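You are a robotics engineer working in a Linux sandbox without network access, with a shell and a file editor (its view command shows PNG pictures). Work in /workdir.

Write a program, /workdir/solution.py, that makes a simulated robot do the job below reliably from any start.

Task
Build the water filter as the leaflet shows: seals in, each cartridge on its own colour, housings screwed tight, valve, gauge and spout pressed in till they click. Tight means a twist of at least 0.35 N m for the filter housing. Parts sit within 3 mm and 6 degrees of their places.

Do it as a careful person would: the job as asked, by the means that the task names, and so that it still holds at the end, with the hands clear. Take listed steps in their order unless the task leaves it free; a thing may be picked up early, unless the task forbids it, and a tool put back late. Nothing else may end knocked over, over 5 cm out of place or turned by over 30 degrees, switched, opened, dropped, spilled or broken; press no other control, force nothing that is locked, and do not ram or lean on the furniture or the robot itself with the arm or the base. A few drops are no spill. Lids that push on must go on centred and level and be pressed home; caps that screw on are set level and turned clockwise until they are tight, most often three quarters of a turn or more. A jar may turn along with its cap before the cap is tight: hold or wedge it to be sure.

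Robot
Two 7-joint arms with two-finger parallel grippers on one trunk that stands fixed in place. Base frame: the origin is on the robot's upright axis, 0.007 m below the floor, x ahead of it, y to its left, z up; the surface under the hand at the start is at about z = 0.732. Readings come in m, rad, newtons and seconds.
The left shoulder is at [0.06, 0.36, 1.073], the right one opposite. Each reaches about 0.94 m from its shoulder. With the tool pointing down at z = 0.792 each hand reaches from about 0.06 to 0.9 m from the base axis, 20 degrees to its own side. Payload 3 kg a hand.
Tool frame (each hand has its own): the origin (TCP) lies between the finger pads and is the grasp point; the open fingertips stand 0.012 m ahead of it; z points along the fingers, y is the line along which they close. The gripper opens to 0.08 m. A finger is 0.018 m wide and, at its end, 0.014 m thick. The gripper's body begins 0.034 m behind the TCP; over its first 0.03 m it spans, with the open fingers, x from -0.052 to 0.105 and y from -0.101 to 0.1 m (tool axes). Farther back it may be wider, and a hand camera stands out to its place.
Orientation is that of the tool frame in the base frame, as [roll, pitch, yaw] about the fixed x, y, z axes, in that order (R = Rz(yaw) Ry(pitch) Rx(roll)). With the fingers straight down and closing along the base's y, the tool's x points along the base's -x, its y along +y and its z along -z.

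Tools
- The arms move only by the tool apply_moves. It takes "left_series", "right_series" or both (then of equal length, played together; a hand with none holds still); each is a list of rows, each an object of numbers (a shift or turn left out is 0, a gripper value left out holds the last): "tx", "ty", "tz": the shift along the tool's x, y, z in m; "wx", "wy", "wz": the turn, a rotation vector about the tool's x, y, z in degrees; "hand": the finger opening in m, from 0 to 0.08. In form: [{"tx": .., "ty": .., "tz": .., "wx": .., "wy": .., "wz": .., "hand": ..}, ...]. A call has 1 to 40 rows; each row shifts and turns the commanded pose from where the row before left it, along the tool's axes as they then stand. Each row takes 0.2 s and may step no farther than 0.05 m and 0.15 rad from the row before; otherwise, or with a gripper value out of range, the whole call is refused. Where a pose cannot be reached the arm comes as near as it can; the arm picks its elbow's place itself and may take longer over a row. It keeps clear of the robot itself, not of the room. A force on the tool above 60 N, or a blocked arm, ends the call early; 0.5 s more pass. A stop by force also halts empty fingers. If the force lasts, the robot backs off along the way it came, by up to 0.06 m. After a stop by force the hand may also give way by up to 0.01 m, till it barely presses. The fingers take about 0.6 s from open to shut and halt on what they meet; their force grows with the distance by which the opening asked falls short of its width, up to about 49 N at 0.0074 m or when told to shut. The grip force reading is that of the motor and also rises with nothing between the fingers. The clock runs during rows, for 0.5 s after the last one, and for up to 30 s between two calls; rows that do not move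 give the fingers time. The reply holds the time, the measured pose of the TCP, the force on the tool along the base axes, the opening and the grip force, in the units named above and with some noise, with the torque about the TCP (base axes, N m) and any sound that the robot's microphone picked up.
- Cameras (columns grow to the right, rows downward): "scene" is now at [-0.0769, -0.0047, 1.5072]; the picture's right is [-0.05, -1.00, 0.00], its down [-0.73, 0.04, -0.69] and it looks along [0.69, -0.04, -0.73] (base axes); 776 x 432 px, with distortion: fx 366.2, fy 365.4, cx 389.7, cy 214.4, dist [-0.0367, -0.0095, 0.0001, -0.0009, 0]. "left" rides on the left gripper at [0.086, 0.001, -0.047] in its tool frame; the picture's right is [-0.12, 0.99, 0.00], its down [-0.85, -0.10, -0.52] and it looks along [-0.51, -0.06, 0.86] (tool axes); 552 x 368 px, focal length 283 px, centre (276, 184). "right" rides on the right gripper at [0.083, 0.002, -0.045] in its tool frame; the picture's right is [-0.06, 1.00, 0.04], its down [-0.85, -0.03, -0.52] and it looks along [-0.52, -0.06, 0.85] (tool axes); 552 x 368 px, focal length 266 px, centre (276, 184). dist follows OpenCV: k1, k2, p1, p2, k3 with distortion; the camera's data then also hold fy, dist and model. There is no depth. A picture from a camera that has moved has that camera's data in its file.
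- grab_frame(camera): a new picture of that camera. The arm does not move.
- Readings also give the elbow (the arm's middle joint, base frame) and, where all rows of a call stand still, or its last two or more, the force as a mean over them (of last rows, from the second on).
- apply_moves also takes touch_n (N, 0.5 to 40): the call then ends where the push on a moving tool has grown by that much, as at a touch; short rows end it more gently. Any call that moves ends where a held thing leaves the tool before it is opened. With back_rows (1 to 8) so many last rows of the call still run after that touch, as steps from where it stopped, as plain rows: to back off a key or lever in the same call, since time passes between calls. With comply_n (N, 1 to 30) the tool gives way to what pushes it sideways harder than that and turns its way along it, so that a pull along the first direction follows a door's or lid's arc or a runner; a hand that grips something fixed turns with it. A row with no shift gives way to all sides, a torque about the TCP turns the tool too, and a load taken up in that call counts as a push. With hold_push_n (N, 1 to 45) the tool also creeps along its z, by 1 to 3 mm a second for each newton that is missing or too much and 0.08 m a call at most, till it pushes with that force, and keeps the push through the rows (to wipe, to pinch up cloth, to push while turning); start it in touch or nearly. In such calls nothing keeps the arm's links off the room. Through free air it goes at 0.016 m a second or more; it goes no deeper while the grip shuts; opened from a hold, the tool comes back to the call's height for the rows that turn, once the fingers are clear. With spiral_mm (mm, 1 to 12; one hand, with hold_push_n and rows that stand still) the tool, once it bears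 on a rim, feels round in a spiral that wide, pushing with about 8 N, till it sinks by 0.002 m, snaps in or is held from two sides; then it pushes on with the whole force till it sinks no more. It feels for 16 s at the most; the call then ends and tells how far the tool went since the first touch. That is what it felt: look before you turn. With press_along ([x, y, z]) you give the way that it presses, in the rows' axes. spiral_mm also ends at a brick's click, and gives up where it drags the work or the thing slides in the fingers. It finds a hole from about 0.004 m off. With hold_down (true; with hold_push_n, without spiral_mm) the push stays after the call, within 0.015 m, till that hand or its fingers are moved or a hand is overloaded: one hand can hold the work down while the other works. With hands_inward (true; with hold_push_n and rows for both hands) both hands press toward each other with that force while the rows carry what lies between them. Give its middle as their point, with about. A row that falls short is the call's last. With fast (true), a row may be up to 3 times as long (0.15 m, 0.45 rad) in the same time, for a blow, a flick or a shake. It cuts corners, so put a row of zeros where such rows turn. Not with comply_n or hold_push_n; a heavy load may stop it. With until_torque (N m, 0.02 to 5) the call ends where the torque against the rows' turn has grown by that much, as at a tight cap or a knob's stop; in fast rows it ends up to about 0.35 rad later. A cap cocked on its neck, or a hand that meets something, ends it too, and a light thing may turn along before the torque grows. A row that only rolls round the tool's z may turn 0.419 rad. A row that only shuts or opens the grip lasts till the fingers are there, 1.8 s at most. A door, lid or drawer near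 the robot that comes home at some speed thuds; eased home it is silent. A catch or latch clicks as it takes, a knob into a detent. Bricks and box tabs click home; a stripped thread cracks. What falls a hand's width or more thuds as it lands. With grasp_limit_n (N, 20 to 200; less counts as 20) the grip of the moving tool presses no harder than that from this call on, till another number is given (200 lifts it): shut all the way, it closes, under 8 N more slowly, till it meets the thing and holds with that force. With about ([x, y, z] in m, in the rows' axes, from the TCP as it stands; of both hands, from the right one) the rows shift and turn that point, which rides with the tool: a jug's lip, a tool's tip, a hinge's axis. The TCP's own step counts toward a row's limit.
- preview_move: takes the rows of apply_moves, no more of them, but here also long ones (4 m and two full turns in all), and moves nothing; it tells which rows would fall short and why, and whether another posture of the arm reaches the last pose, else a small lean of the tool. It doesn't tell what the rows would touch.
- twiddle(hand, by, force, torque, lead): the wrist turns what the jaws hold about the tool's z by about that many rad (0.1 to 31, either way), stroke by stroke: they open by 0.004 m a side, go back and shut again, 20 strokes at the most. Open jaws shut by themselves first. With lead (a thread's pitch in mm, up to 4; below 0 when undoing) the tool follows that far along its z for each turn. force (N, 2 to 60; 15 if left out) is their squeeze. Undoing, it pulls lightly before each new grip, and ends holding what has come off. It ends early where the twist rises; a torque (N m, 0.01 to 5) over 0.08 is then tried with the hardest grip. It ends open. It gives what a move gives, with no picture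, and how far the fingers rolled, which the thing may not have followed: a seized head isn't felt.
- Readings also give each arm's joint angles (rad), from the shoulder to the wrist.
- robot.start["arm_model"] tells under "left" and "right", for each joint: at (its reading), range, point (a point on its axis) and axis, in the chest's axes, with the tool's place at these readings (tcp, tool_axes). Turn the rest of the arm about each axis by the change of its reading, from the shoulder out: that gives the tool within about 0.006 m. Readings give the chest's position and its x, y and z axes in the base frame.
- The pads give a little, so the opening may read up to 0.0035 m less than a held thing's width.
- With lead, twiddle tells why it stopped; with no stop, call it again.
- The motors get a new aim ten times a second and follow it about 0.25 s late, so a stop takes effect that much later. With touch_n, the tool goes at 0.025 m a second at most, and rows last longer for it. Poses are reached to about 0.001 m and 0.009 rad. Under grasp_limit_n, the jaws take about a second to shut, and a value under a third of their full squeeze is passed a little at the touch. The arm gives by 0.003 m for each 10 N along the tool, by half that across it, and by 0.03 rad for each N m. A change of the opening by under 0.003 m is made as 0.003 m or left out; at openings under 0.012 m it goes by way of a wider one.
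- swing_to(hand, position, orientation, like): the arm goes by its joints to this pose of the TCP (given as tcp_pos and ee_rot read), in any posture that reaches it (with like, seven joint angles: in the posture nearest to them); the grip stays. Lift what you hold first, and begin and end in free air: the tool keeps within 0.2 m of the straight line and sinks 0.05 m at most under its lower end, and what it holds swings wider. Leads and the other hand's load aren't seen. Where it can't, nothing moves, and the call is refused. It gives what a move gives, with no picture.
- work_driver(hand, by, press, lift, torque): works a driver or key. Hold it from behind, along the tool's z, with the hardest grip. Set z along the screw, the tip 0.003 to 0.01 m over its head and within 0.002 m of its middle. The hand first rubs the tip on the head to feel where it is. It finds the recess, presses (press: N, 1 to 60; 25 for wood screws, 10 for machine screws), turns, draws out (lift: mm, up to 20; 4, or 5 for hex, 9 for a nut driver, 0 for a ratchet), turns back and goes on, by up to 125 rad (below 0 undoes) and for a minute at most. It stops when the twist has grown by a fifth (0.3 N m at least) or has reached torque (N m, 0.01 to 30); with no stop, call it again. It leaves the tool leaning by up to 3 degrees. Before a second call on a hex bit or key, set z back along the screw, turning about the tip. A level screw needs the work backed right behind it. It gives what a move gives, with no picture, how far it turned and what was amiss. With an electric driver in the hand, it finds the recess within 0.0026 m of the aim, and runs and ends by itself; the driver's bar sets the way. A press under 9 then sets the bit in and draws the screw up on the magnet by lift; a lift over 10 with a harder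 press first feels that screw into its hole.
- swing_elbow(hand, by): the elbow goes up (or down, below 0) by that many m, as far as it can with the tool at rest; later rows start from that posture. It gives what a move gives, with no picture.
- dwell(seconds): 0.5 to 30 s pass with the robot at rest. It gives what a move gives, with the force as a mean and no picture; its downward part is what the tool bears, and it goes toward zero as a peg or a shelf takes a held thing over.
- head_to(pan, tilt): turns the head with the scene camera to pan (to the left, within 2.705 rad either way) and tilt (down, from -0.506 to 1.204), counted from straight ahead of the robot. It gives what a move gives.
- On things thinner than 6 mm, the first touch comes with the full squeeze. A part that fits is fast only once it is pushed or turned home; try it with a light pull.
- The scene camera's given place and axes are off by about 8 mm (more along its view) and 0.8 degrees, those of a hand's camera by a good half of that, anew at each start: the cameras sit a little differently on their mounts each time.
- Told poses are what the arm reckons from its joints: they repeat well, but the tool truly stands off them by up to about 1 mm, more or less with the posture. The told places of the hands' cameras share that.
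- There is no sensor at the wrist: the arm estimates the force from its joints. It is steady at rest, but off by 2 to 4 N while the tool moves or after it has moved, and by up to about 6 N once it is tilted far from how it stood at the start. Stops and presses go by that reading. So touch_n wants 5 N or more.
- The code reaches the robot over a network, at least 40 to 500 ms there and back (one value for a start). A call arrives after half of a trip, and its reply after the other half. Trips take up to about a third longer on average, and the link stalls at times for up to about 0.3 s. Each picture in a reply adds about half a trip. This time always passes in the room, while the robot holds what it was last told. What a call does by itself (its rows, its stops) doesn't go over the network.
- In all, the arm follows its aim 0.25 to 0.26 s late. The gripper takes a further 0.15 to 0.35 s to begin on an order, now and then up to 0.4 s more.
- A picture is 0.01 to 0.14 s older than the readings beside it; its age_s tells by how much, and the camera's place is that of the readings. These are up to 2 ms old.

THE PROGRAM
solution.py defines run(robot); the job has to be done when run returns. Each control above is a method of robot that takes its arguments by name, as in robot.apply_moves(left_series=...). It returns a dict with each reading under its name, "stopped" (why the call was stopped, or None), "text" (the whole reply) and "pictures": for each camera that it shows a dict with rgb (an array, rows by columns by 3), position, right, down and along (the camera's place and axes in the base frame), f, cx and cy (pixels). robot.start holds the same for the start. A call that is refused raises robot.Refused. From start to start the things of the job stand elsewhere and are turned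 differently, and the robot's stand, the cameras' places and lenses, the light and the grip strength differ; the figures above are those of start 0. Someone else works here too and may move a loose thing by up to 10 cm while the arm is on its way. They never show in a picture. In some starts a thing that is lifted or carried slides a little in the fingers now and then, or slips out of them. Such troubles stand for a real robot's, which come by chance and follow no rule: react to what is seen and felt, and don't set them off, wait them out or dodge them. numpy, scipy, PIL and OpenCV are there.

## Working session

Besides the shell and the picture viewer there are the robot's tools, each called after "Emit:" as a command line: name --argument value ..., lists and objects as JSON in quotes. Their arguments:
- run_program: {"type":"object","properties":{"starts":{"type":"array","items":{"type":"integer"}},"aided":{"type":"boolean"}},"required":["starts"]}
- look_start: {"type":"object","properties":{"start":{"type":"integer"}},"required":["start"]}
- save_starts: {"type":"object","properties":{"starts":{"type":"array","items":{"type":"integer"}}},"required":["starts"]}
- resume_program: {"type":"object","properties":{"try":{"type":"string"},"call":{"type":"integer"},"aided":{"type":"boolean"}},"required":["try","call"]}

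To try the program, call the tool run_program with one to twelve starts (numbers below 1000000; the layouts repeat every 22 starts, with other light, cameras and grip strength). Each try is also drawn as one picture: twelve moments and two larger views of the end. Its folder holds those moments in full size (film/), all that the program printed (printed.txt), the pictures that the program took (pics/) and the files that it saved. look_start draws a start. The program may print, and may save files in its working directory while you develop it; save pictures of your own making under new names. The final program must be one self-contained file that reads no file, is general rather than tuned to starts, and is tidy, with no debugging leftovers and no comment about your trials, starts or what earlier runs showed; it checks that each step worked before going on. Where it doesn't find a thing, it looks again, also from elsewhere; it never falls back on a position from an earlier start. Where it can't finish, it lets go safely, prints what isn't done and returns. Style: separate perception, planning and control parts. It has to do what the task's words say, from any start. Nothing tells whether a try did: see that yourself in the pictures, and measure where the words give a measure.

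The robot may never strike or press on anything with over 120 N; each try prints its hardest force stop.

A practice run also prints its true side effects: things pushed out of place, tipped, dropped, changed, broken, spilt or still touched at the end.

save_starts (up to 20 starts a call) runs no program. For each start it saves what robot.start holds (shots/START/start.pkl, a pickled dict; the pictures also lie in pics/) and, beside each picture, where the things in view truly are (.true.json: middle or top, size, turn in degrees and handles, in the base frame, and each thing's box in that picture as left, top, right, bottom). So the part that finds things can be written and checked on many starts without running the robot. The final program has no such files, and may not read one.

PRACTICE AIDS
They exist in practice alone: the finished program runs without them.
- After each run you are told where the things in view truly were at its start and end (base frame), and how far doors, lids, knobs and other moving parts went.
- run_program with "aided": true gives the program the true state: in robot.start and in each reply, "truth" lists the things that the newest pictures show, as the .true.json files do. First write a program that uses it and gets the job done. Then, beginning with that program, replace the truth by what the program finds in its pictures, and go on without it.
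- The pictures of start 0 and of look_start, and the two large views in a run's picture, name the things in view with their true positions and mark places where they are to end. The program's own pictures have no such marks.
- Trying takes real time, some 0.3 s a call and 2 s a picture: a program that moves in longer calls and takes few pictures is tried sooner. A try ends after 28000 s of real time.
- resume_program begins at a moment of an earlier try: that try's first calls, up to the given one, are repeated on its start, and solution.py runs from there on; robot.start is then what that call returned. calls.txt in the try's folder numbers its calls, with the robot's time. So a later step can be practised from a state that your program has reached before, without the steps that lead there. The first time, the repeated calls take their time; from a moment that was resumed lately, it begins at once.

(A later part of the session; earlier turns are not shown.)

```bash
cd /workdir && cat src/f_world.py src/g_views.py src/h_search.py
```

```text
class World:
    """What is known of the table and the things on it."""

    def __init__(self, table):
        self.table, self.things, self.clutter, self.extent = table, [], None, None
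        self.mounted = {}

    def all_of(self, *kinds):
        return [thing for thing in self.things if thing.kind in kinds]

    @property
    def base(self):
        return self.all_of(BASE)[0]

    def mount(self, thing):
        """From now on the thing goes wherever the base goes."""
        self.mounted[thing] = inverse(self.base.pose) @ thing.pose

    def follow_base(self):
        for thing, frame in self.mounted.items():
            thing.pose = self.base.pose @ frame

    def mark_extent(self):
        """Notes the area between the things as a part of the table that is surely there."""
        self.extent = Delaunay([thing.middle[:2] for thing in self.things])

    def on_table(self, points):
        return self.extent.find_simplex(points[..., :2]) >= 0

    def ground_distance(self, points, table=True):
        """Distance from the low things that have no model, and from the table."""
        height = points[..., 2] - self.table
        distance = height if table else np.full(height.shape, np.inf)
        return distance if self.clutter is None else np.minimum(distance, self.clutter.distance(points, height))

    def visible(self, points, eyes, balls, slack):
        """Tells for each point whether nothing known hides it from its eye; slack is the depth to which it may lie in a body."""
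        depth, _ = cast(self.things, eyes, points - eyes)
        return (depth > 1 - slack / norm(points - eyes)) & ~hidden_by_balls(eyes, points, balls)


def cast(things, eyes, rays):
    """For each ray the parameter at which it meets the first opaque solid, and the number of that solid's colour."""
    eyes, along = np.broadcast_to(eyes, rays.shape), unit(rays)
    depth, colour = np.full(len(rays), np.inf), np.zeros(len(rays), int)
    for thing in things:
        offset = thing.middle - eyes
        near = np.nonzero((offset * offset).sum(1) - (offset * along).sum(1) ** 2 < thing.kind.reach ** 2)[0]
        local = inverse(thing.pose)
        origin, ray = apply(local, eyes[near]), rays[near] @ local[:3, :3].T
        for solid in thing.kind.solids if len(near) else ():
            if solid.colour != "clear":
                hit = solid.first_hit(origin, ray)
                first = hit < depth[near]
                depth[near[first]], colour[near[first]] = hit[first], COLOURS.index(solid.colour)
    return depth, colour


# ======================================================================================
# Perception
# ======================================================================================

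OPPONENT = np.array([[0.2, 0.2, 0.2], [0.9, -0.9, 0], [-0.45, -0.45, 0.9]], np.float32)


def ramp(values, low, high):
    return np.clip((values - low) / (high - low), 0, 1)


def sample(image, pixels):
    """An image's values at pixel positions; zero outside it."""
    pixels = pixels.astype(np.float32)
    return cv2.remap(image, pixels[..., 0], pixels[..., 1], cv2.INTER_LINEAR)


def backdrop(light, plain):
    """The table's brightness across a picture, followed smoothly from its usual value over the plain pixels."""
    values, level = light[::6, ::6], 0.0
    for tolerance, blur in ((0.4, 40), (0.25, 20), (0.15, 10)):
        weight = (plain[::6, ::6] * np.exp(-((values - level) / tolerance) ** 2)).astype(np.float32)
        level = level + ndimage.gaussian_filter(weight * (values - level), blur) / (ndimage.gaussian_filter(weight, blur) + 0.04)
    return cv2.resize(level, light.shape[::-1])


def camera_pose(picture):
    return pose_from_axes(picture["position"], [picture["right"], picture["down"], picture["along"]])


@dataclass(eq=False)
class Camera:
    """A hand's camera: its told pose on the tool, its true pose in the told one, and the table's colour as it sees it."""
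    mount: np.ndarray
    pose: np.ndarray = field(default_factory=lambda: np.eye(4))
    grey: np.ndarray = None


class View:
    """A picture with its camera's geometry and the parts of it that the robot covers."""

    def __init__(self, picture, camera, balls):
        self.picture, self.camera, self.balls = picture, camera, balls
        self.rgb, self.told = picture["rgb"], camera_pose(picture)
        self.focal, self.centre = picture["f"], np.array([picture["cx"], picture["cy"]]) - 0.5
        self.lens = np.array([[self.focal, 0, self.centre[0]], [0, self.focal, self.centre[1]], [0, 0, 1]])

    @property
    def pose(self):
        return self.told @ self.camera.pose

    def project(self, points):
        """Pixel positions and depths."""
        local = apply(inverse(self.pose), points)
        depth = np.maximum(local[..., 2], 1e-4)
        return self.focal * local[..., :2] / depth[..., None] + self.centre, depth

    @cached_property
    def cover(self):
        """The depth at which the robot blocks each pixel."""
        cover = np.full(self.rgb.shape[:2], 9.0, np.float32)
        pixels, depths = self.project(self.balls[:, :3])
        for index in np.argsort(-depths):
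            if depths[index] > max(1.3 * self.balls[index, 3], 0.03):
                slant = np.hypot(1, norm(pixels[index] - self.centre) / self.focal)
                radius = self.focal * (self.balls[index, 3] + 3 * MM) / depths[index] * min(slant, 1.4)
                cv2.circle(cover, tuple(int(value) for value in pixels[index]), int(radius), float(depths[index]), -1)
        cover[:3], cover[-3:], cover[:, :3], cover[:, -3:] = 0, 0, 0, 0
        return cover

    def shows(self, points):
        """Tells for each point whether it lies in the picture, with nothing of the robot before it."""
        pixels, depth = self.project(points)
        column, line = np.moveaxis(np.clip(pixels.round(), 0, np.array(self.cover.shape[::-1]) - 1).astype(int), -1, 0)
        return self.cover[line, column] > depth

    @cached_property
    def balanced(self):
        """The picture scaled so that the table is about 1 in each channel."""
        return cv2.GaussianBlur((self.rgb / self.camera.grey).astype(np.float32), (0, 0), 0.7)

    @cached_property
    def tone(self):
        return self.balanced @ OPPONENT.T

    @cached_property
    def colours(self):
        """For each colour, how much each pixel looks like it."""
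        red, green, blue = np.moveaxis(np.log(self.balanced + 0.08), -1, 0)
        warm, cool, light = red - green, blue - green, np.log(self.balanced.mean(-1) + 0.02)
        chroma = np.hypot(warm, cool)
        reddish = ramp(np.minimum(warm, warm + cool), 0.2, 0.55)
        rough = cv2.morphologyEx(light, cv2.MORPH_GRADIENT, np.ones((3, 3)))
        light = light - backdrop(light, (chroma < 0.08) & (rough < 0.12))
        white = ramp(chroma, 0.3, 0.15) * ramp(light, 0.03, 0.55)
        return {"table": ramp(chroma, 0.16, 0.08) * ramp(np.abs(light + 0.1), 0.5, 0.35) * ramp(rough, 0.25, 0.15),
                "white": white,
                "paper": cv2.morphologyEx(white, cv2.MORPH_CLOSE, np.ones((15, 15))),
                "black": ramp(chroma, 0.4, 0.2) * ramp(light, -0.08, -0.7),
                "blue": ramp(cool - warm, 0.25, 0.7),
                "clear": ramp(cool - warm, 0.03, 0.13),
                "red": reddish,
                "orange": ramp(warm - cool, 0.6, 1.0) * ramp(warm, 0.28, 0.4) * (1 - reddish),
                "wood": ramp(np.minimum(warm, -cool), 0.05, 0.16) * ramp(warm - cool, 1.1, 0.8),
                "brass": ramp(-cool, 0.1, 0.35) * ramp(warm, 0, 0.1),
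                "metal": ramp(chroma, 0.3, 0.15) * ramp(rough, 0.15, 0.5)}

    def flattened(self, image, grid, height):
        """An image of this view laid onto a level grid."""
        local = inverse(self.pose)[:3] @ np.array([[0, grid.step, grid.low[0]], [grid.step, 0, grid.low[1]], [0, 0, height], [0, 0, 1]])
        flat = cv2.warpPerspective(image, self.lens @ local, grid.shape[::-1], flags=cv2.INTER_LINEAR | cv2.WARP_INVERSE_MAP)
        lines, columns = np.ogrid[:grid.shape[0], :grid.shape[1]]
        flat[local[2, 0] * columns + local[2, 1] * lines + local[2, 2] < 0.02] = 0
        return flat

    def rays(self, columns, lines):
        """The rays through pixels, each as long as it takes to reach a depth of one."""
        local = np.stack([columns - self.centre[0], lines - self.centre[1], np.full(lines.shape, self.focal)], -1)
        return local.reshape(-1, 3) @ self.pose[:3, :3].T / self.focal

    def depths(self, things, stride=4):
        """The depth up to which each pixel may show something new: none before a thing that is white itself."""
        lines, columns = np.mgrid[:self.rgb.shape[0]:stride, :self.rgb.shape[1]:stride] + (stride - 1) / 2
        depth, colours = cast(things, place(self.pose), self.rays(columns, lines))
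        depth = (np.minimum(depth, 9) * (TONES[colours].min(1) < 1.5)).reshape(lines.shape).astype(np.float32)
        return np.minimum(cv2.resize(depth, self.cover.shape[::-1], interpolation=cv2.INTER_NEAREST), self.cover)

    def pixels_of(self, thing, others):
        """Evenly spread pixels at which the thing should show: their lines and columns, and the colours due there."""
        corners = self.project(apply(thing.pose, thing.kind.corners))[0]
        low, high = np.clip([corners.min(0), corners.max(0)], 0, self.cover.shape[::-1]).astype(int)
        stride = max(1, int(np.sqrt(np.prod(high - low) / 900)))
        lines, columns = np.mgrid[low[1]:high[1]:stride, low[0]:high[0]:stride].reshape(2, -1)
        eye, rays = place(self.pose), self.rays(columns, lines)
        depth, colours = cast([thing], eye, rays)
        shown = np.nonzero(depth < self.cover[lines, columns])[0]
        shown = shown[depth[shown] <= cast(others, eye, rays[shown])[0]]
        return lines[shown], columns[shown], colours[shown], stride ** 2


@dataclass
class Outline:
    """Points on a thing's visible edges, with their tangents, the colours on both sides and the edges' own colours."""
    points: np.ndarray
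    tangents: np.ndarray
    sides: np.ndarray
    colours: np.ndarray

    def __getitem__(self, chosen):
        return Outline(self.points[chosen], self.tangents[chosen], self.sides[chosen], self.colours[chosen])


def outline(thing, eye, step, others=()):
    pieces = [solid.contour(apply(inverse(thing.pose), eye), step) for solid in thing.kind.solids]
    points, tangents = map(np.vstack, zip(*pieces))
    points, tangents = apply(thing.pose, points), tangents @ thing.pose[:3, :3].T
    colours = np.repeat([COLOURS.index(solid.colour) for solid in thing.kind.solids], [len(piece[0]) for piece in pieces])
    rays = points - eye
    across = 0.35 * MM * unit(np.cross(tangents, rays))
    depth, sides = cast({thing, *others}, eye, np.vstack([rays + across, rays - across]))
    visible = depth.reshape(2, -1).max(0) > 1 - 1.2 * MM / norm(rays)
    return Outline(points, tangents, sides.reshape(2, -1).T, colours)[visible]


@dataclass
class Match:
    """An outline's points with the edges that a view shows near them."""
    view: View
    thing: Thing
    points: np.ndarray
    edges: np.ndarray
    normals: np.ndarray
    lengths: np.ndarray
    strengths: np.ndarray
    colours: np.ndarray

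    def errors(self):
        """By how many pixels each point misses its edge, and how that changes when the point moves."""
        pixels, depth = self.view.project(apply(self.thing.pose, self.points))
        outward = ((pixels - self.view.centre) * self.normals).sum(1)
        slopes = np.column_stack([self.view.focal * self.normals, -outward]) / depth[:, None]
        return ((pixels - self.edges) * self.normals).sum(1), slopes @ self.view.pose[:3, :3].T


def match(thing, view, reach, others):
    """Looks across a thing's outline, as far as the reach, for the edges that suit it best; None if it does not show."""
    eye = place(view.pose)
    scale = view.focal / norm(thing.middle - eye)
    if not view.shows(apply(thing.pose, thing.kind.balls[:, :3])).any():
        return None
    step = max(3.5 / scale, thing.kind.reach / 30)
    line = outline(thing, eye, step, others)
    line = line[view.shows(line.points)]
    if len(line.points) < 6:
        return None
    pixels, _ = view.project(line.points)
    along = view.project(line.points + step * line.tangents)[0] - pixels
    lengths, along = norm(along), unit(along)
    normals = along[:, ::-1] * (1, -1)
    window = np.clip(reach * scale, 1.5, 30)
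    offsets = np.arange(-np.ceil(2 * window) - 2, np.ceil(2 * window) + 3) / 2
    strip = pixels[:, None] + offsets[:, None] * normals[:, None]
    profile = sum(sample(view.tone, strip + side * along[:, None]) for side in (-1, 0, 1)) / 3
    change = profile[:, 2:] - profile[:, :-2]
    size = norm(change)
    expected = (TONES[line.sides[:, 0]] - TONES[line.sides[:, 1]]) @ OPPONENT.T
    suits = np.einsum("nsc,nc->ns", unit(change), unit(expected))
    suits = np.where(norm(expected)[:, None] > 0.1, 0.15 + 0.85 * ramp(suits, 0.0, 0.8), 0.8)
    strength = (np.tanh(size / (profile[:, 1:-1, 0] + 0.25) / 0.09) * suits)[:, 1:-1]
    peaks = (size[:, 1:-1] >= size[:, 2:]) & (size[:, 1:-1] >= size[:, :-2])
    best = (peaks * strength * np.exp(-(offsets[2:-2] / window) ** 2)).argmax(1)
    rows = np.arange(len(best))
    before, at, after = (size[rows, best + shift] for shift in range(3))
    offset = offsets[best + 2] + 0.5 * np.clip(0.5 * (before - after) / np.minimum(before - 2 * at + after, -1e-9), -1, 1)
    return Match(view, thing, apply(inverse(thing.pose), line.points), pixels + offset[:, None] * normals, normals, lengths,
                 (peaks * strength)[rows, best], line.colours)


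class Unknown:
    """A thing or a camera whose pose is in doubt: by so much along and about the given axes."""

    def __init__(self, owner, shifts, turns, frame=None):
        self.owner, self.first, self.change = owner, owner.pose, np.zeros(6)
        self.doubt = np.concatenate([np.broadcast_to(shifts, 3) * MM, np.broadcast_to(turns, 3) * DEG])
        self.frame = frame if frame is not None else np.eye(4) if isinstance(owner, Camera) else pose(owner.middle)

    def slopes(self, found, slopes):
        """How a match's errors change with this pose."""
        if self.owner is found.thing:
            frame, sign = self.frame @ pose(self.change[:3]), 1
        else:
            frame, sign = found.view.told, -(self.owner is found.view.camera)
        levers = apply(found.thing.pose, found.points) - place(frame)
        return sign * np.hstack([slopes @ frame[:3, :3], np.cross(levers, slopes) @ frame[:3, :3]])

    def move(self, step):
        self.change += step
        self.owner.pose = self.frame @ pose(self.change[:3], rotation(self.change[3:])) @ inverse(self.frame) @ self.first


def on_table(thing, shift=8.0, turn=10.0, height=0.7, tilt=0.5):
    return Unknown(thing, (shift, shift, height), (tilt, tilt, turn))


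def fit(unknowns, views, others, reach=6 * MM):
    """Moves things and cameras till the things' outlines lie on the edges in the views."""
    things = [unknown.owner for unknown in unknowns if isinstance(unknown.owner, Thing)]
    stiffness = np.concatenate([unknown.doubt for unknown in unknowns]) ** -2
    for window in np.geomspace(reach, 1.0 * MM, 3 + int(2 * np.log(reach / MM))):
        matches = list(filter(None, (match(thing, view, window, [*things, *others]) for thing in things for view in views)))
        if not matches:
            return
        errors, slopes, weights, widths = [], [], [], []
        for found in matches:
            error, slope = found.errors()
            errors.append(error)
            slopes.append(np.hstack([unknown.slopes(found, slope) for unknown in unknowns]))
            weights.append(found.strengths * found.lengths / (4 + found.lengths.sum() / 120))
            widths.append(np.full(len(error), 0.4 + 0.3 * window * found.view.focal / norm(found.thing.middle - place(found.view.pose))))
        errors, slopes, weights, widths = map(np.concatenate, (errors, slopes, weights, widths))
        change, step = np.concatenate([unknown.change for unknown in unknowns]), np.zeros(len(stiffness))
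        for softness in (3, 2, 1.5, 1, 1, 1):
            weighted = slopes.T * (weights / (1 + ((errors + slopes @ step) / (softness * widths)) ** 2) ** 2)
            step = -np.linalg.solve(weighted @ slopes + np.diag(stiffness), weighted @ errors + stiffness * change)
        for unknown, part in zip(unknowns, step.reshape(-1, 6)):
            unknown.move(part)


def support(thing, views, others):
    """The share of a thing's outline, colour by colour, that lies on edges in the views; less if little of it shows."""
    shown, met, extent = np.zeros(len(COLOURS)), np.zeros(len(COLOURS)), 0.0
    for found in filter(None, (match(thing, view, 1.5 * MM, others) for view in views)):
        scale = found.view.focal / norm(thing.middle - place(found.view.pose))
        close = np.exp(-0.5 * (found.errors()[0] / (0.6 + 0.2 * thing.kind.grain * scale)) ** 2)
        np.add.at(shown, found.colours, found.lengths)
        np.add.at(met, found.colours, found.lengths * found.strengths * close)
        extent += found.lengths.sum() / scale
    weights = np.sqrt(shown)
    return (weights * met / (shown + 3)).sum() / (weights.sum() + 1e-9) * np.tanh(extent / (3 * thing.kind.reach))


def likeness(thing, views, others):
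    """How well the views show, colour by colour, the thing's colours where they are due."""
    shown, met = np.zeros((2, len(COLOURS)))
    for view in views:
        lines, columns, colours, area = view.pixels_of(thing, others)
        for colour in set(colours):
            values = view.colours[COLOURS[colour]][lines, columns][colours == colour]
            shown[colour] += area * len(values)
            met[colour] += area * ramp(values, 0, 0.5).sum()
    weights = shown ** 0.3
    return np.exp((weights * np.log((met + 2) / (shown + 4) + 0.05)).sum() / (weights.sum() + 1e-9)) - 0.05


def credit(thing, views, others):
    """How far the views bear out that the thing is there: about 0.1 where it isn't and 0.6 where it is."""
    return support(thing, views, others) * likeness(thing, views, others)


def table_colour(views, height):
    points = Grid((0.42, -0.4), (0.85, 0.35), 0.01).points(height).reshape(-1, 3)
    return np.median(np.vstack([view.rgb[tuple(view.project(points[view.shows(points)])[0].astype(int).T[::-1])] for view in views]), 0)


PROBES = 32
DOUBTFUL, LIKELY, CERTAIN = 0.14, 0.25, 0.5


class Grid:
    """Square cells over a part of the table."""

    def __init__(self, low, high, step):
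        self.low, self.step = np.array(low[:2]), step
        self.shape = tuple(int(count) + 1 for count in (np.array(high[:2]) - self.low) / step)

    def cells(self, points):
        cells = np.clip(np.round((points[..., :2] - self.low) / self.step), 0, np.array(self.shape) - 1).astype(int)
        return cells[..., 0], cells[..., 1]

    def points(self, height):
        x, y = np.indices(self.shape) * self.step + self.low[:, None, None]
        return np.stack([x, y, np.full(self.shape, height)], -1)


def leaflet_probes():
    """Points on both sides of the foot and of the two flanks of a leaflet's board."""
    along, up = np.linspace(-0.19, 0.19, 16)[:, None] * EX, np.linspace(0.023, 0.207, 9)[:, None] * EZ
    return [("paper", 2.0, apply(BOARD, along + 0.023 * EZ), apply(BOARD, along) - 0.018 * EY)] + [
        ("paper", 1.0, apply(BOARD, up + side * 0.195 * EX), apply(BOARD, up + side * 0.225 * EX)) for side in (-1, 1)]


@cache
def probes(kind, rest):
    """For each colour of a resting thing: its weight, points within it and points just beside it."""
    if kind is LEAFLET:
        return leaflet_probes()
    frame, half = kind.rests[rest], kind.reach + 3 * kind.grain
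    cells = Grid((-half, -half), (half, half), kind.grain / 3).points(0)
    tops, feet = (np.array([side - side * solid.first_hit(apply(inverse(frame), cells + side * EZ), -side * frame[2, :3])
                            for solid in kind.solids]) for side in (1, -1))
    uppermost = np.where(np.isfinite(tops.max(0)), tops.argmax(0), -1)
    groups = []
    for colour in sorted({solid.colour for solid in kind.solids}):
        patch = np.isin(uppermost, [index for index, solid in enumerate(kind.solids) if solid.colour == colour])
        depth = ndimage.distance_transform_edt(patch)
        if depth.max() < 2:
            continue
        distance, nearest = ndimage.distance_transform_edt(~patch, return_indices=True)
        sets = []
        for zone in (depth >= min(depth.max(), 2), (distance >= 3) & (distance <= 5)):
            chosen = np.random.default_rng(0).permutation(np.argwhere(zone))[:PROBES].T
            owners = tuple(nearest[:, chosen[0], chosen[1]])
            top, foot = (heights[(uppermost[owners], *owners)] for heights in (tops, feet))
            shares = np.resize((0.95, 0.5, 0.95, 0.25), len(top))
            sets.append(cells[tuple(chosen)] + (foot + shares * (top - foot))[:, None] * EZ)
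        groups.append((colour, patch.sum() ** 0.25, *sets))
    return groups


class Search:
    """Looks over a part of the table for resting things, by the colours that all views agree on."""

    def __init__(self, views, world, low, high):
        self.views, self.world, self.low, self.high = views, world, low, high
        self.depths = [view.depths(world.things) for view in views]

    def layers(self, grid, colour, height, alone=False):
        """For each view, how much it shows a colour at each cell of a level grid and whether it shows the cell at all."""
        points = grid.points(height).astype(np.float32)
        for view, depths in zip(self.views, self.depths):
            flat = view.flattened(np.dstack([view.colours[colour], depths]), grid, height)
            ahead = points @ view.pose[:3, 2].astype(np.float32) - np.float32(place(view.pose) @ view.pose[:3, 2])
            yield flat[..., 0], flat[..., 1] > np.maximum(ahead - 0.006, 8 if alone else 0.01)

    def agreement(self, grid, colour, height):
        values, seen = map(np.array, zip(*self.layers(grid, colour, height)))
        count = seen.sum(0, dtype=np.float32)
        if colour == "table":
            value = (values * seen).max(0) * ramp(count, -0.5, min(len(self.views), 2))
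        else:
            value = np.exp((np.log(values + 0.08) * seen).sum(0) / np.maximum(count, 1)) - 0.08
        trust = count / (count + 0.7)
        return np.dstack([value * trust, trust])

    def candidates(self, kind, rests):
        """The likeliest poses of a kind, among the given ways in which it may rest."""
        grid, found = Grid(self.low, self.high, kind.grain), []
        rim, (lines, columns) = int(1.5 * kind.reach / grid.step) + 5, grid.shape

        @cache
        def layer(colour, level):
            return np.pad(self.agreement(grid, colour, self.world.table + 2 * grid.step * level), ((rim,), (rim,), (0,)))

        def mean(colour, points, yaw, unseen):
            total = np.zeros(grid.shape + (2,), np.float32)
            for line, column, level in np.round(points @ about(EZ, yaw).T / grid.step / (1, 1, 2) + (rim, rim, 0)).astype(int):
                total += layer(colour, level)[line:line + lines, column:column + columns]
            return (total[..., 0] + unseen * 0.15 * len(points)) / (total[..., 1] + 0.15 * len(points))

        on_top = ramp(mean("table", 1.4 * kind.reach * heading(circle(PROBES)), 0, 0), *((0, 0.25) if kind is LEAFLET else (0.2, 0.65)))
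        for index in rests:
            rest = kind.rests[index]
            yaws = circle(1 if kind.round and abs(rest[2, 2]) > 0.99 else min(int(3 * kind.reach / grid.step), 72))
            groups = probes(kind, index)
            scores = np.array([sum(weight * np.log(np.maximum(mean(colour, inner, yaw, 0) - mean(colour, outer, yaw, 0.3), 0) + 0.1)
                                   for colour, weight, inner, outer in groups) for yaw in yaws], np.float32)
            scores = (np.exp(scores / sum(group[1] for group in groups)) - 0.1) * on_top
            apart = int(0.6 * kind.reach / grid.step) | 1
            tops = ndimage.maximum_filter(scores, (len(yaws) // 4 | 1, apart, apart), mode=("wrap", "nearest", "nearest"))
            peaks = np.argwhere((scores == tops) & (scores > 0.06))
            for rank, peak in enumerate(sorted(map(tuple, peaks), key=lambda peak: -scores[peak])[:20]):
                frame = flat_pose(*(grid.low + grid.step * np.array(peak[1:])), self.world.table, yaws[peak[0]]) @ rest
                found.append((scores[peak] / (3 + rank + 2 * index), scores[peak], Thing(kind, frame)))
        return [guess[1:] for guess in sorted(found, key=lambda guess: -guess[0])]

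    def best(self, guesses, tries=5, **doubt):
        """Fits the first guesses that stand clear of the known things, and gives the best with its credit."""
        known, best = self.world.things, (0.0, 0.0, None)
        for score, thing in itertools.islice((guess for guess in guesses if not any(map(guess[1].overlaps, known))), tries):
            reach = min(0.2 * thing.kind.reach, 0.025)
            for share in (1, 0.5):
                fit([on_table(thing, 1.5 * reach / MM, **doubt)], self.views, known, share * reach)
            if not any(map(thing.overlaps, known)):
                trust = credit(thing, self.views, known)
                best = max(best, (trust * np.sqrt(score), trust, thing), key=lambda result: result[0])
            if best[1] > CERTAIN:
                break
        return best[1:]

    def find(self, kind, tries=5, **doubt):
        """The best supported thing of a kind that is not known yet, with its credit."""
        result = self.best(self.candidates(kind, range(min(kind.usual, len(kind.rests)))), tries, **doubt)
        if result[0] < LIKELY and len(kind.rests) > kind.usual:
            trust, thing = self.best(self.candidates(kind, range(kind.usual, len(kind.rests))), tries, **doubt)
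            result = max(result, (0.6 * trust, thing), key=lambda found: found[0])
        return result

    def clutter(self):
        """Where something stands that has no model."""
        grid = Grid(self.low, self.high, 5 * MM)
        shares = []
        for colour in ("table", "paper"):
            values, seen = map(np.array, zip(*self.layers(grid, colour, self.world.table + 0.03, alone=True)))
            shares.append(((values * seen).sum(0) + 0.2 * (colour == "table")) / (seen.sum(0) + 0.2))
        taken, points = shares[0] < 0.55, grid.points(self.world.table + 0.015)
        for thing in self.world.things:
            taken &= thing.kind.distance(apply(inverse(thing.pose), points)) > 0.014
        taken = ndimage.binary_opening(ndimage.binary_closing(taken, iterations=2), iterations=3)
        wide = ndimage.binary_opening(taken, iterations=13)
        tall = ndimage.binary_opening(taken & (shares[1] > 0.3), iterations=7)
        return Clutter(grid, {0.04: taken & ~wide, 0.14: tall})


class Clutter:
    """Upright blocks of given heights over cells of a grid."""

    def __init__(self, grid, blocks):
        self.grid = grid
        self.gaps = {height: ndimage.distance_transform_edt(~cells) * grid.step - 8 * MM
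                     for height, cells in blocks.items() if cells.any()}

    def distance(self, points, height):
        cells = self.grid.cells(points)
        return np.min([np.maximum(gaps[cells], height - top) for top, gaps in self.gaps.items()], axis=0, initial=np.inf)
```

```bash
cd /workdir && cat src/m_planning.py src/n_moves.py
```

```text
# ======================================================================================
# Planning
# ======================================================================================

FAR = 0.05
FINGERS = 2 * len(FINGER_BALLS)
APPROACH = 0.06
LIFT = 0.07


class Failure(Exception):
    """A step could not be planned or did not work."""


@dataclass
class Limb:
    """One arm as it stands: its joints, its tool's pose, its opening and what it holds."""
    arm: Arm
    joints: np.ndarray
    tool: np.ndarray
    opening: float
    load: Thing = None
    grasp: Grasp = None

    def put(self, tool):
        self.tool = tool
        if self.load:
            self.load.pose = tool @ inverse(self.grasp.frame)

    def carried_balls(self):
        """Balls of the hand and its load, in the tool's frame."""
        balls = hand_balls(self.opening)
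        return balls if self.load is None else np.vstack([balls, carried(inverse(self.grasp.frame), self.load.kind.balls)])

    def balls(self, joints=None):
        tool, links = self.arm.shape(self.joints if joints is None else joints)
        return np.concatenate([carried(tool, self.carried_balls()), links], -2)


@dataclass
class Stop:
    """A short straight path of the tool, with a posture for each of its poses."""
    hand: str
    tools: np.ndarray
    joints: np.ndarray
    cost: float


def crowding(room, least, ample):
    """The cost of having little room; infinite below the least."""
    return np.where(room < least, np.inf, 2.5 * np.clip((ample - room) / (ample - least), 0, 1) ** 2)


class Planner:
    """Finds postures and ways for the arms among the things of a world."""

    def __init__(self, world, limbs):
        self.world, self.limbs, self.random = world, limbs, np.random.default_rng(0)

    def rooms(self, balls, skip=(), table=True):
        """The free room round each ball, as far as it matters."""
        flat = balls.reshape(-1, 4)
        room = np.minimum(self.world.ground_distance(flat[:, :3], table) - flat[:, 3] + 1.5 * MM, FAR)
        loads = [limb.load for limb in self.limbs.values()]
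        for thing in self.world.things:
            if thing not in skip and thing not in loads:
                near = np.nonzero(norm(flat[:, :3] - thing.middle) - flat[:, 3] < thing.kind.reach + FAR)[0]
                if len(near):
                    distance = thing.kind.distance(apply(inverse(thing.pose), flat[near, :3]))
                    room[near] = np.minimum(room[near], distance - flat[near, 3])
        return room.reshape(balls.shape[:-1])

    def hand_cost(self, tools, openings, skip=(), touched=(), floor=0.0):
        """How tight it is for the hand along paths of poses (paths by poses); the fingers may meet what is touched."""
        balls = hand_balls(np.broadcast_to(openings, tools.shape[:-2]))
        balls = np.concatenate([apply(tools, balls[..., :3]), balls[..., 3:]], -1)
        fingers = self.rooms(balls[..., :FINGERS, :], (*skip, *touched), table=False).min((-1, -2))
        fingers[(balls[..., 2] - balls[..., 3]).min((-1, -2)) < floor] = 0
        palm = self.rooms(balls[..., FINGERS:, :], skip).min((-1, -2))
        return 0.6 * crowding(fingers, 2.2 * MM, 7 * MM) + crowding(palm, 4 * MM, 18 * MM)

    def arm_room(self, hand, joints):
        """The room that the links have from the things, and the hand from the robot's own body."""
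        tool, links = self.limbs[hand].arm.shape(joints)
        front = carried(tool, np.vstack([CAMERA_BALLS, PALM_BALLS[:22:3]]))
        own = np.minimum(ball_gap(front, links[..., :-3, :]), ball_gap(np.concatenate([front, links[..., 6:, :]], -2), TRUNK_BALLS))
        return np.minimum(self.rooms(links).min(-1), own + 0.01)

    def stops(self, hand, paths, costs, avoid=None, haste=0.1):
        """The best postures along each path of poses (paths by poses), and the costs with theirs added."""
        limb = self.limbs[hand]
        joints = np.full(paths.shape[:2] + (7,), np.nan)
        costs, live = np.array(costs, float), np.nonzero(np.isfinite(costs))[0]
        if not len(live):
            return joints, costs
        options = limb.arm.solve(paths[live].reshape(-1, 4, 4)).reshape(len(live), paths.shape[1], -1, 7)
        strain = limb.arm.strain(options).max(1) + haste * np.nan_to_num(limb.arm.travel(options[:, 0], limb.joints))
        strain[~(np.abs(np.diff(options, axis=1)).max((1, 3), initial=0) < 0.9)] = np.inf
        extra = np.full(len(live), np.inf)
        for _ in range(3):
            best = strain.argmin(1)
            rows = np.nonzero(strain[np.arange(len(live)), best] < extra)[0]
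            if not len(rows):
                break
            chosen = options[rows, :, best[rows]]
            room = self.arm_room(hand, chosen).min(-1)
            if avoid is not None:
                room = np.minimum(room, ball_gap(limb.balls(chosen), avoid).min(-1) - 0.01)
            total = strain[rows, best[rows]] + crowding(room, 0.004, 0.04)
            better = total < extra[rows]
            extra[rows[better]], joints[live[rows[better]]] = total[better], chosen[better]
            strain[rows] = np.where(limb.arm.travel(options[rows, 0], chosen[:, None, 0]) < 0.15, np.inf, strain[rows])
        costs[live] += extra
        return joints, costs

    def best_stop(self, hand, paths, costs, **options):
        joints, costs = self.stops(hand, paths, costs, **options)
        best = costs.argmin()
        return Stop(hand, paths[best], joints[best], costs[best]) if np.isfinite(costs[best]) else None

    # ---- ways between postures

    def posture_room(self, hand, joints):
        limb = self.limbs[hand]
        balls = limb.balls(joints)
        room = np.minimum(self.rooms(balls).min(-1), self.arm_room(hand, joints) + 0.015)
        return np.minimum(room, ball_gap(balls, self.limbs[other(hand)].balls()) - 0.01)

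    def route(self, hand, goal):
        """Postures that lead to the goal, joined by straight lines in the joints' space; None if there is no way."""
        arm, start = self.limbs[hand].arm, self.limbs[hand].joints
        ends = np.array([start, goal])
        end_rooms = self.posture_room(hand, ends)

        def free(joints):
            allowed = end_rooms - 0.003 + 0.1 * arm.travel(joints[:, None], ends)
            return self.posture_room(hand, joints) >= np.minimum(allowed.min(1), 0.03)

        def clear(a, b):
            shares = np.linspace(0, 1, int(arm.travel(a, b) / 0.012) + 3)[1:-1, None]
            return all(free(a + part * (b - a)).all() for part in (shares[2::5], shares) if len(part))

        if clear(start, goal):
            return [goal]
        for count in (30, 120):
            nodes = self.via_postures(arm, start, goal, count)
            nodes = np.vstack([ends, nodes[free(nodes)]])
            way = lazy_path(arm.travel(nodes[:, None], nodes) + 0.15, lambda i, j: clear(nodes[i], nodes[j]))
            if way:
                return list(nodes[way[1:]])
        return None

    def via_postures(self, arm, start, goal, count):
        """Postures worth passing through: raised ones near the straight way, and scattered ones."""
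        line = start + np.linspace(0, 1, 5)[:, None] * (goal - start)
        raised = np.vstack([line - lift * np.eye(7)[1] for lift in (0.12, 0.3, 0.55)])
        tools = arm.tool(np.array([start, goal]))
        away = [np.array([shifted(tool, height * EZ) for height in (0.05, 0.12, 0.22)] + [backed(tool, 0.08)]) for tool in tools]
        options = [arm.solve(poses) for poses in away]
        near = [option[np.nan_to_num(arm.travel(option, end), nan=9).argmin()] for group, end in zip(options, (start, goal))
                for option in group]
        loose = raised[self.random.integers(len(raised), size=count)]
        loose = loose + self.random.normal(size=(count, 7)) * (0.3, 0.2, 0.25, 0.3, 0.5, 0.4, 0.6)
        nodes = np.vstack([raised, near, loose])
        return nodes[np.isfinite(arm.strain(nodes))]

    def rest_posture(self, hand):
        """The arm drawn aside, out of the other's way and out of the head camera's view."""
        side = 1 if hand == "left" else -1
        tools = np.array([[pose((x, side * 0.5, self.world.table + 0.44)) @ turned(EZ, yaw) @ DOWN]
                          for x in (0.3, 0.36) for yaw in (-1.2, 0, 1.2)])
        return self.best_stop(hand, tools, np.repeat([0.0, 0.3], 3), haste=0.5).joints[0]

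    # ---- places to look from

    def viewpoint(self, hand, points, mount, distance=0.22, elevation=55 * DEG, unlike=(), unrolled=(), work=()):
        """A posture from which the hand's camera sees the points.

        The view is unlike the given directions, and the picture's right is unlike the unrolled ones.
        It leaves the other arm room for the postures of its work.
        """
        limb, target = self.limbs[hand], np.mean(points, axis=0)
        sides = np.array([np.cos(up) * heading(azimuth) + np.sin(up) * EZ
                          for up in np.array([8, 22, 38, 54, 70]) * DEG for azimuth in circle(16)] + [EZ])
        ranges = distance * np.array([1, 1.25, 1.6, 2.1])
        sides, ranges = np.tile(sides, (len(ranges), 1)), np.repeat(ranges, len(sides))
        eyes = target + ranges[:, None] * sides
        worker = replace(self.limbs[other(hand)], load=None)
        busy = np.vstack(worker.balls(np.vstack([worker.joints, *work])))
        seen = np.mean([self.world.visible(np.tile(point, (len(eyes), 1)), eyes, busy, slack=0.025) for point in points], axis=0)
        costs = 2.5 * np.log(ranges / distance) + 1.2 * (np.arcsin(sides[:, 2]) - elevation) ** 2 + 6 * (1 - seen)
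        for side in unlike:
            costs += 2.5 * (sides @ unit(side)) ** 4
        rolls = turned(EZ, circle(8))
        for batch in np.array_split(np.argsort(costs), 5):
            tools = (pose(eyes[batch], axes_along(-sides[batch]))[:, None] @ rolls @ inverse(mount)).reshape(-1, 1, 4, 4)
            balls = carried(tools[:, 0], limb.carried_balls())
            room = np.minimum(self.rooms(balls).min(-1), ball_gap(balls, busy) - 0.02)
            total = np.repeat(costs[batch], len(rolls)) + crowding(room, 0.018, 0.045)
            for right in unrolled:
                total += 2.5 * np.maximum(tools[:, 0, :3, 1] @ right, 0) ** 2
            stop = self.best_stop(hand, tools, total, avoid=busy, haste=0.8)
            if stop:
                return stop
        return None


def lazy_path(lengths, clear):
    """The shortest path from node 0 to node 1, asking as few edges as needed whether they are clear."""
    queue, done = [(lengths[0, 1], 0.0, [0])], set()
    for _ in range(400):
        while queue and queue[0][2][-1] in done:
            heapq.heappop(queue)
        if not queue:
            break
        _, length, way = heapq.heappop(queue)
        if len(way) > 1 and not clear(*way[-2:]):
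            continue
        if way[-1] == 1:
            return way
        done.add(way[-1])
        for node in set(range(len(lengths))) - done:
            total = length + lengths[way[-1], node]
            heapq.heappush(queue, (total + lengths[node, 1] * (node != 1), total, way + [node]))
    return None


DETOUR = 3.0


@dataclass
class Hold:
    """A way to take or leave a thing: the tool's poses and postures when drawn back, at the thing, and after the move."""
    hand: str
    grasp: Grasp
    tools: np.ndarray
    joints: np.ndarray
    cost: float

    @property
    def frame(self):
        return self.tools[1] @ inverse(self.grasp.frame)


class Station:
    """What it costs to take or leave a thing, by hand, by pose of the thing and by grasp."""

    def __init__(self, planner, thing, frames, grasps, rise=LIFT, extra=0.0, leaving=False, touched=()):
        tools = frames[:, None] @ np.array([grasp.frame for grasp in grasps])
        paths = np.stack([backed(tools, APPROACH), backed(tools, APPROACH / 2), tools,
                          shifted(tools, rise / 2 * EZ), shifted(tools, rise * EZ)], 2).reshape(-1, 5, 4, 4)
        costs = (np.broadcast_to(extra, (2, *tools.shape[:2])) + [grasp.cost for grasp in grasps]).reshape(2, -1)
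        costs[:, paths[:, 2, 2, 2] > 0.3] = np.inf
        openings = np.tile([grasp.release if leaving else grasp.opening for grasp in grasps], len(frames))
        live = np.isfinite(costs).any(0)
        costs[:, live] += planner.hand_cost(paths[live], openings[live, None], (thing,), touched, thing.kind.lowest(frames[0]))
        joints, costs = zip(*(planner.stops(hand, paths[:, ::2], cost) for hand, cost in zip(HANDS, costs)))
        self.grasps, self.paths = grasps, paths[:, ::2].reshape(*tools.shape[:2], 3, 4, 4)
        self.joints, self.costs = np.reshape(joints, (2, *tools.shape[:2], 3, 7)), np.reshape(costs, (2, *tools.shape[:2]))

    def best(self, extra=0.0):
        """The cheapest hold, given further costs by hand, pose and grasp; None if there is none."""
        total = self.costs + extra
        hand, frame, grasp = index = np.unravel_index(total.argmin(), total.shape)
        if np.isfinite(total[index]):
            return Hold(HANDS[hand], self.grasps[grasp], self.paths[frame, grasp], self.joints[index], total[index])
        return None

    @property
    def least(self):
        return self.costs.min(1, keepdims=True)


def only(hand):
    return np.where(np.array(HANDS) == hand, 0, np.inf)[:, None, None]


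class Tactician:
    """Chooses hands, grasps and places for moving things."""

    def __init__(self, planner):
        self.planner, self.world = planner, planner.world

    def standing_cost(self, thing, frames, least, ample, skip=()):
        """How tight it is for the thing itself at each pose."""
        balls = carried(frames, thing.kind.balls)
        return crowding(self.planner.rooms(balls, (thing, *skip), table=False).min(-1), least, ample)

    def taking(self, thing):
        return Station(self.planner, thing, thing.kind.spins(thing.pose), thing.kind.grasps,
                       touched=self.world.all_of(REST, BASE) if thing.kind is SEAL else ())

    def seating(self, thing, seat, grasps):
        """Setting a part loosely into its seat. A fitting may go in at any turn, since it can be turned there."""
        base = self.world.base
        spins = wrap(circle(24))
        frames = seat.frame(base, seat.loose) @ turned(EZ, spins)
        extra = np.zeros(len(spins))
        if not thing.kind.round:
            extra = (spins != 0) * 2.0 + 0.5 * np.abs(spins) + self.standing_cost(thing, frames, 4 * MM, 10 * MM, (base,))
        return Station(self.planner, thing, frames, grasps, seat.clear - seat.loose, extra[:, None], leaving=True,
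                       touched=(base,) if thing.kind is SEAL else ())

    def spots(self, thing, count=400):
        """Resting poses on free parts of the table, with their costs."""
        kind, random = thing.kind, np.random.default_rng(0)
        rests = np.array([rest for rest in kind.rests[:2] if kind.lowest(rest) < 2 * MM])
        x, y, yaw = random.uniform((0.4, -0.5, -np.pi), (0.8, 0.5, np.pi), (6 * count, 3)).T
        frames = flat_pose(x, y, self.world.table, yaw) @ rests[random.integers(len(rests), size=len(x))]
        costs = self.standing_cost(thing, frames, 0.02, FAR) + np.where(self.world.on_table(place(frames)), 0, np.inf)
        best = np.argsort(costs, kind="stable")[:count]
        return frames[best], costs[best]

    def detour(self, thing, grasps, before, after):
        """The best way to set a thing down so as to take it anew; None if there is none.

        Before and after are costs by hand and grasp: of the given grasps so far, and of the kind's grasps from then on.
        """
        spots, costs = self.spots(thing)
        frames = thing.kind.spins(spots[:, None], 4)
        spins = frames.shape[1]
        leaving = Station(self.planner, thing, np.vstack(frames), grasps, extra=costs.repeat(spins)[:, None] + before, leaving=True)
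        chosen = np.argsort(leaving.costs.min((0, 2)).reshape(-1, spins).min(1))[:100]
        again = Station(self.planner, thing, np.vstack(frames[chosen]), thing.kind.grasps, extra=after + DETOUR)
        onward = np.full(len(spots), np.inf)
        onward[chosen] = again.costs.min((0, 2)).reshape(-1, spins).min(1)
        return leaving.best(onward.repeat(spins)[:, None])

    def pick(self, thing, seat):
        """The hold in which to take a part that is bound for a seat; None if there is none."""
        grasps = thing.kind.grasps
        taking, seating = self.taking(thing), self.seating(thing, seat, grasps)
        direct = (taking.least + seating.least).min()
        if taking.costs.min() + seating.costs.min() + 2 * DETOUR < direct:
            easiest = np.argsort(taking.costs.min((0, 1)))[:6]
            leaving = self.detour(thing, [grasps[index] for index in easiest], taking.least[..., easiest], seating.least)
            if leaving and leaving.cost < direct:
                return taking.best(only(leaving.hand) + [0 if grasp is leaving.grasp else np.inf for grasp in grasps]), leaving
        return taking.best(seating.least), None

    def along(self, thing, ways, grasps, extra=0.0, moving=()):
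        """The best hold that takes a thing along one of the ways (ways by poses), with others moving along."""
        tools = (ways[:, None] @ np.array([grasp.frame for grasp in grasps])[:, None]).reshape(-1, *ways.shape[1:])
        paths = np.concatenate([backed(tools[:, :1], APPROACH), tools, backed(tools[:, -1:], APPROACH)], 1)
        openings = np.tile([grasp.release for grasp in grasps], len(ways))[:, None]
        costs = (np.broadcast_to(extra, len(ways))[:, None] + [grasp.cost for grasp in grasps]).ravel()
        costs += np.maximum(self.planner.hand_cost(paths[:, :2], openings, (thing,)),
                            self.planner.hand_cost(paths[:, 2:], openings, (thing, *moving)))
        joints, costs = map(np.array, zip(*(self.planner.stops(hand, paths, costs, haste=0.3) for hand in HANDS)))
        hand, best = np.unravel_index(costs.argmin(), costs.shape)
        return Hold(HANDS[hand], grasps[best % len(grasps)], paths[best], joints[hand, best], costs[hand, best])

    def stroke(self, thing, turn, grasps):
        """A hold that turns an upright thing about its axis by as much of the given angle as can be; and that angle."""
        starts, found = thing.kind.spins(thing.pose, 24), []
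        for share in (1, 0.75, 0.55, 0.4, 0.28, 0.18):
            loss = 2.5 * np.log(1 / share) + (share < 1)
            if all(hold.cost > loss + 0.5 for hold, _ in found):
                angles = np.linspace(0, share * turn, int(abs(share * turn) / 0.4) + 2)
                found.append((self.along(thing, starts[:, None] @ turned(EZ, angles), grasps, loss), angles[-1]))
        hold, angle = min(found, key=lambda option: option[0].cost)
        if hold.cost == np.inf:
            raise Failure(f"no hand can turn the {thing.kind.name}")
        return hold, angle

    def stretch(self, frames, wrists):
        """For each pose of the base, how far from a shoulder a wrist has to go to reach one point of each group."""
        shoulders = [limb.arm.shoulder for limb in self.planner.limbs.values()]
        return np.max([np.min([norm(apply(frames, points) - shoulder).min(-1) for shoulder in shoulders], 0) for points in wrists], 0)

    def drag(self, handle, wrists, easy, most):
        """A hold on the handle that draws the base nearer, if the work on it needs more than the most stretch; else None."""
        base, random, count = self.world.base, self.planner.random, 2500
        if self.stretch(base.pose, wrists) < most:
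            return None
        shifts, yaws = random.laplace(0, 0.07, (count, 3)) * (1, 1, 0), wrap(random.laplace(0, 0.5, count))
        shares = np.linspace(0, 1, 7)
        ways = shifted(base.pose @ turned(EZ, yaws[:, None] * shares), shifts[:, None] * shares[:, None])
        before, after = self.stretch(ways[:, ::6], wrists).T
        costs = np.where(after < before - 0.015, 120 * np.maximum(after - easy, 0) + 5 * norm(shifts) + 0.7 * np.abs(yaws), np.inf)
        costs += np.where(self.world.on_table(place(ways[:, -1])), 0, np.inf)
        ways, costs = ways[costs < np.inf], costs[costs < np.inf]
        costs += self.standing_cost(base, ways[:, 2:], 6 * MM, 30 * MM, self.world.mounted).mean(1)
        best = np.argsort(costs)[:5]
        ways = handle.kind.spins((ways[best] @ inverse(base.pose) @ handle.pose)[:, :, None], 24).swapaxes(1, 2)
        hold = self.along(handle, np.vstack(ways), [grasp for grasp in handle.kind.grasps if grasp.tilt < 40 * DEG],
                          costs[best].repeat(ways.shape[1]), (base, *self.world.mounted))
        return hold if hold.cost < np.inf else None


def wrist_points(spot, tilt=0.0, *sides):
    """Where the wrist is when the hand works at a spot of the base, tilted towards each of the sides; in degrees."""
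    return spot + 0.05 * EZ + 0.207 * (np.cos(tilt * DEG) * EZ + np.sin(tilt * DEG) * heading(np.array(sides or [0]) * DEG))


SOCKET_WRISTS = [wrist_points(spot) for spot in SOCKETS.values()]
PORT_WRISTS = [wrist_points(PORTS["valve"], 60, 180, 225, 270), wrist_points(PORTS["valve"], 25, 250), wrist_points(PORTS["gauge"], 30, 270)]
```

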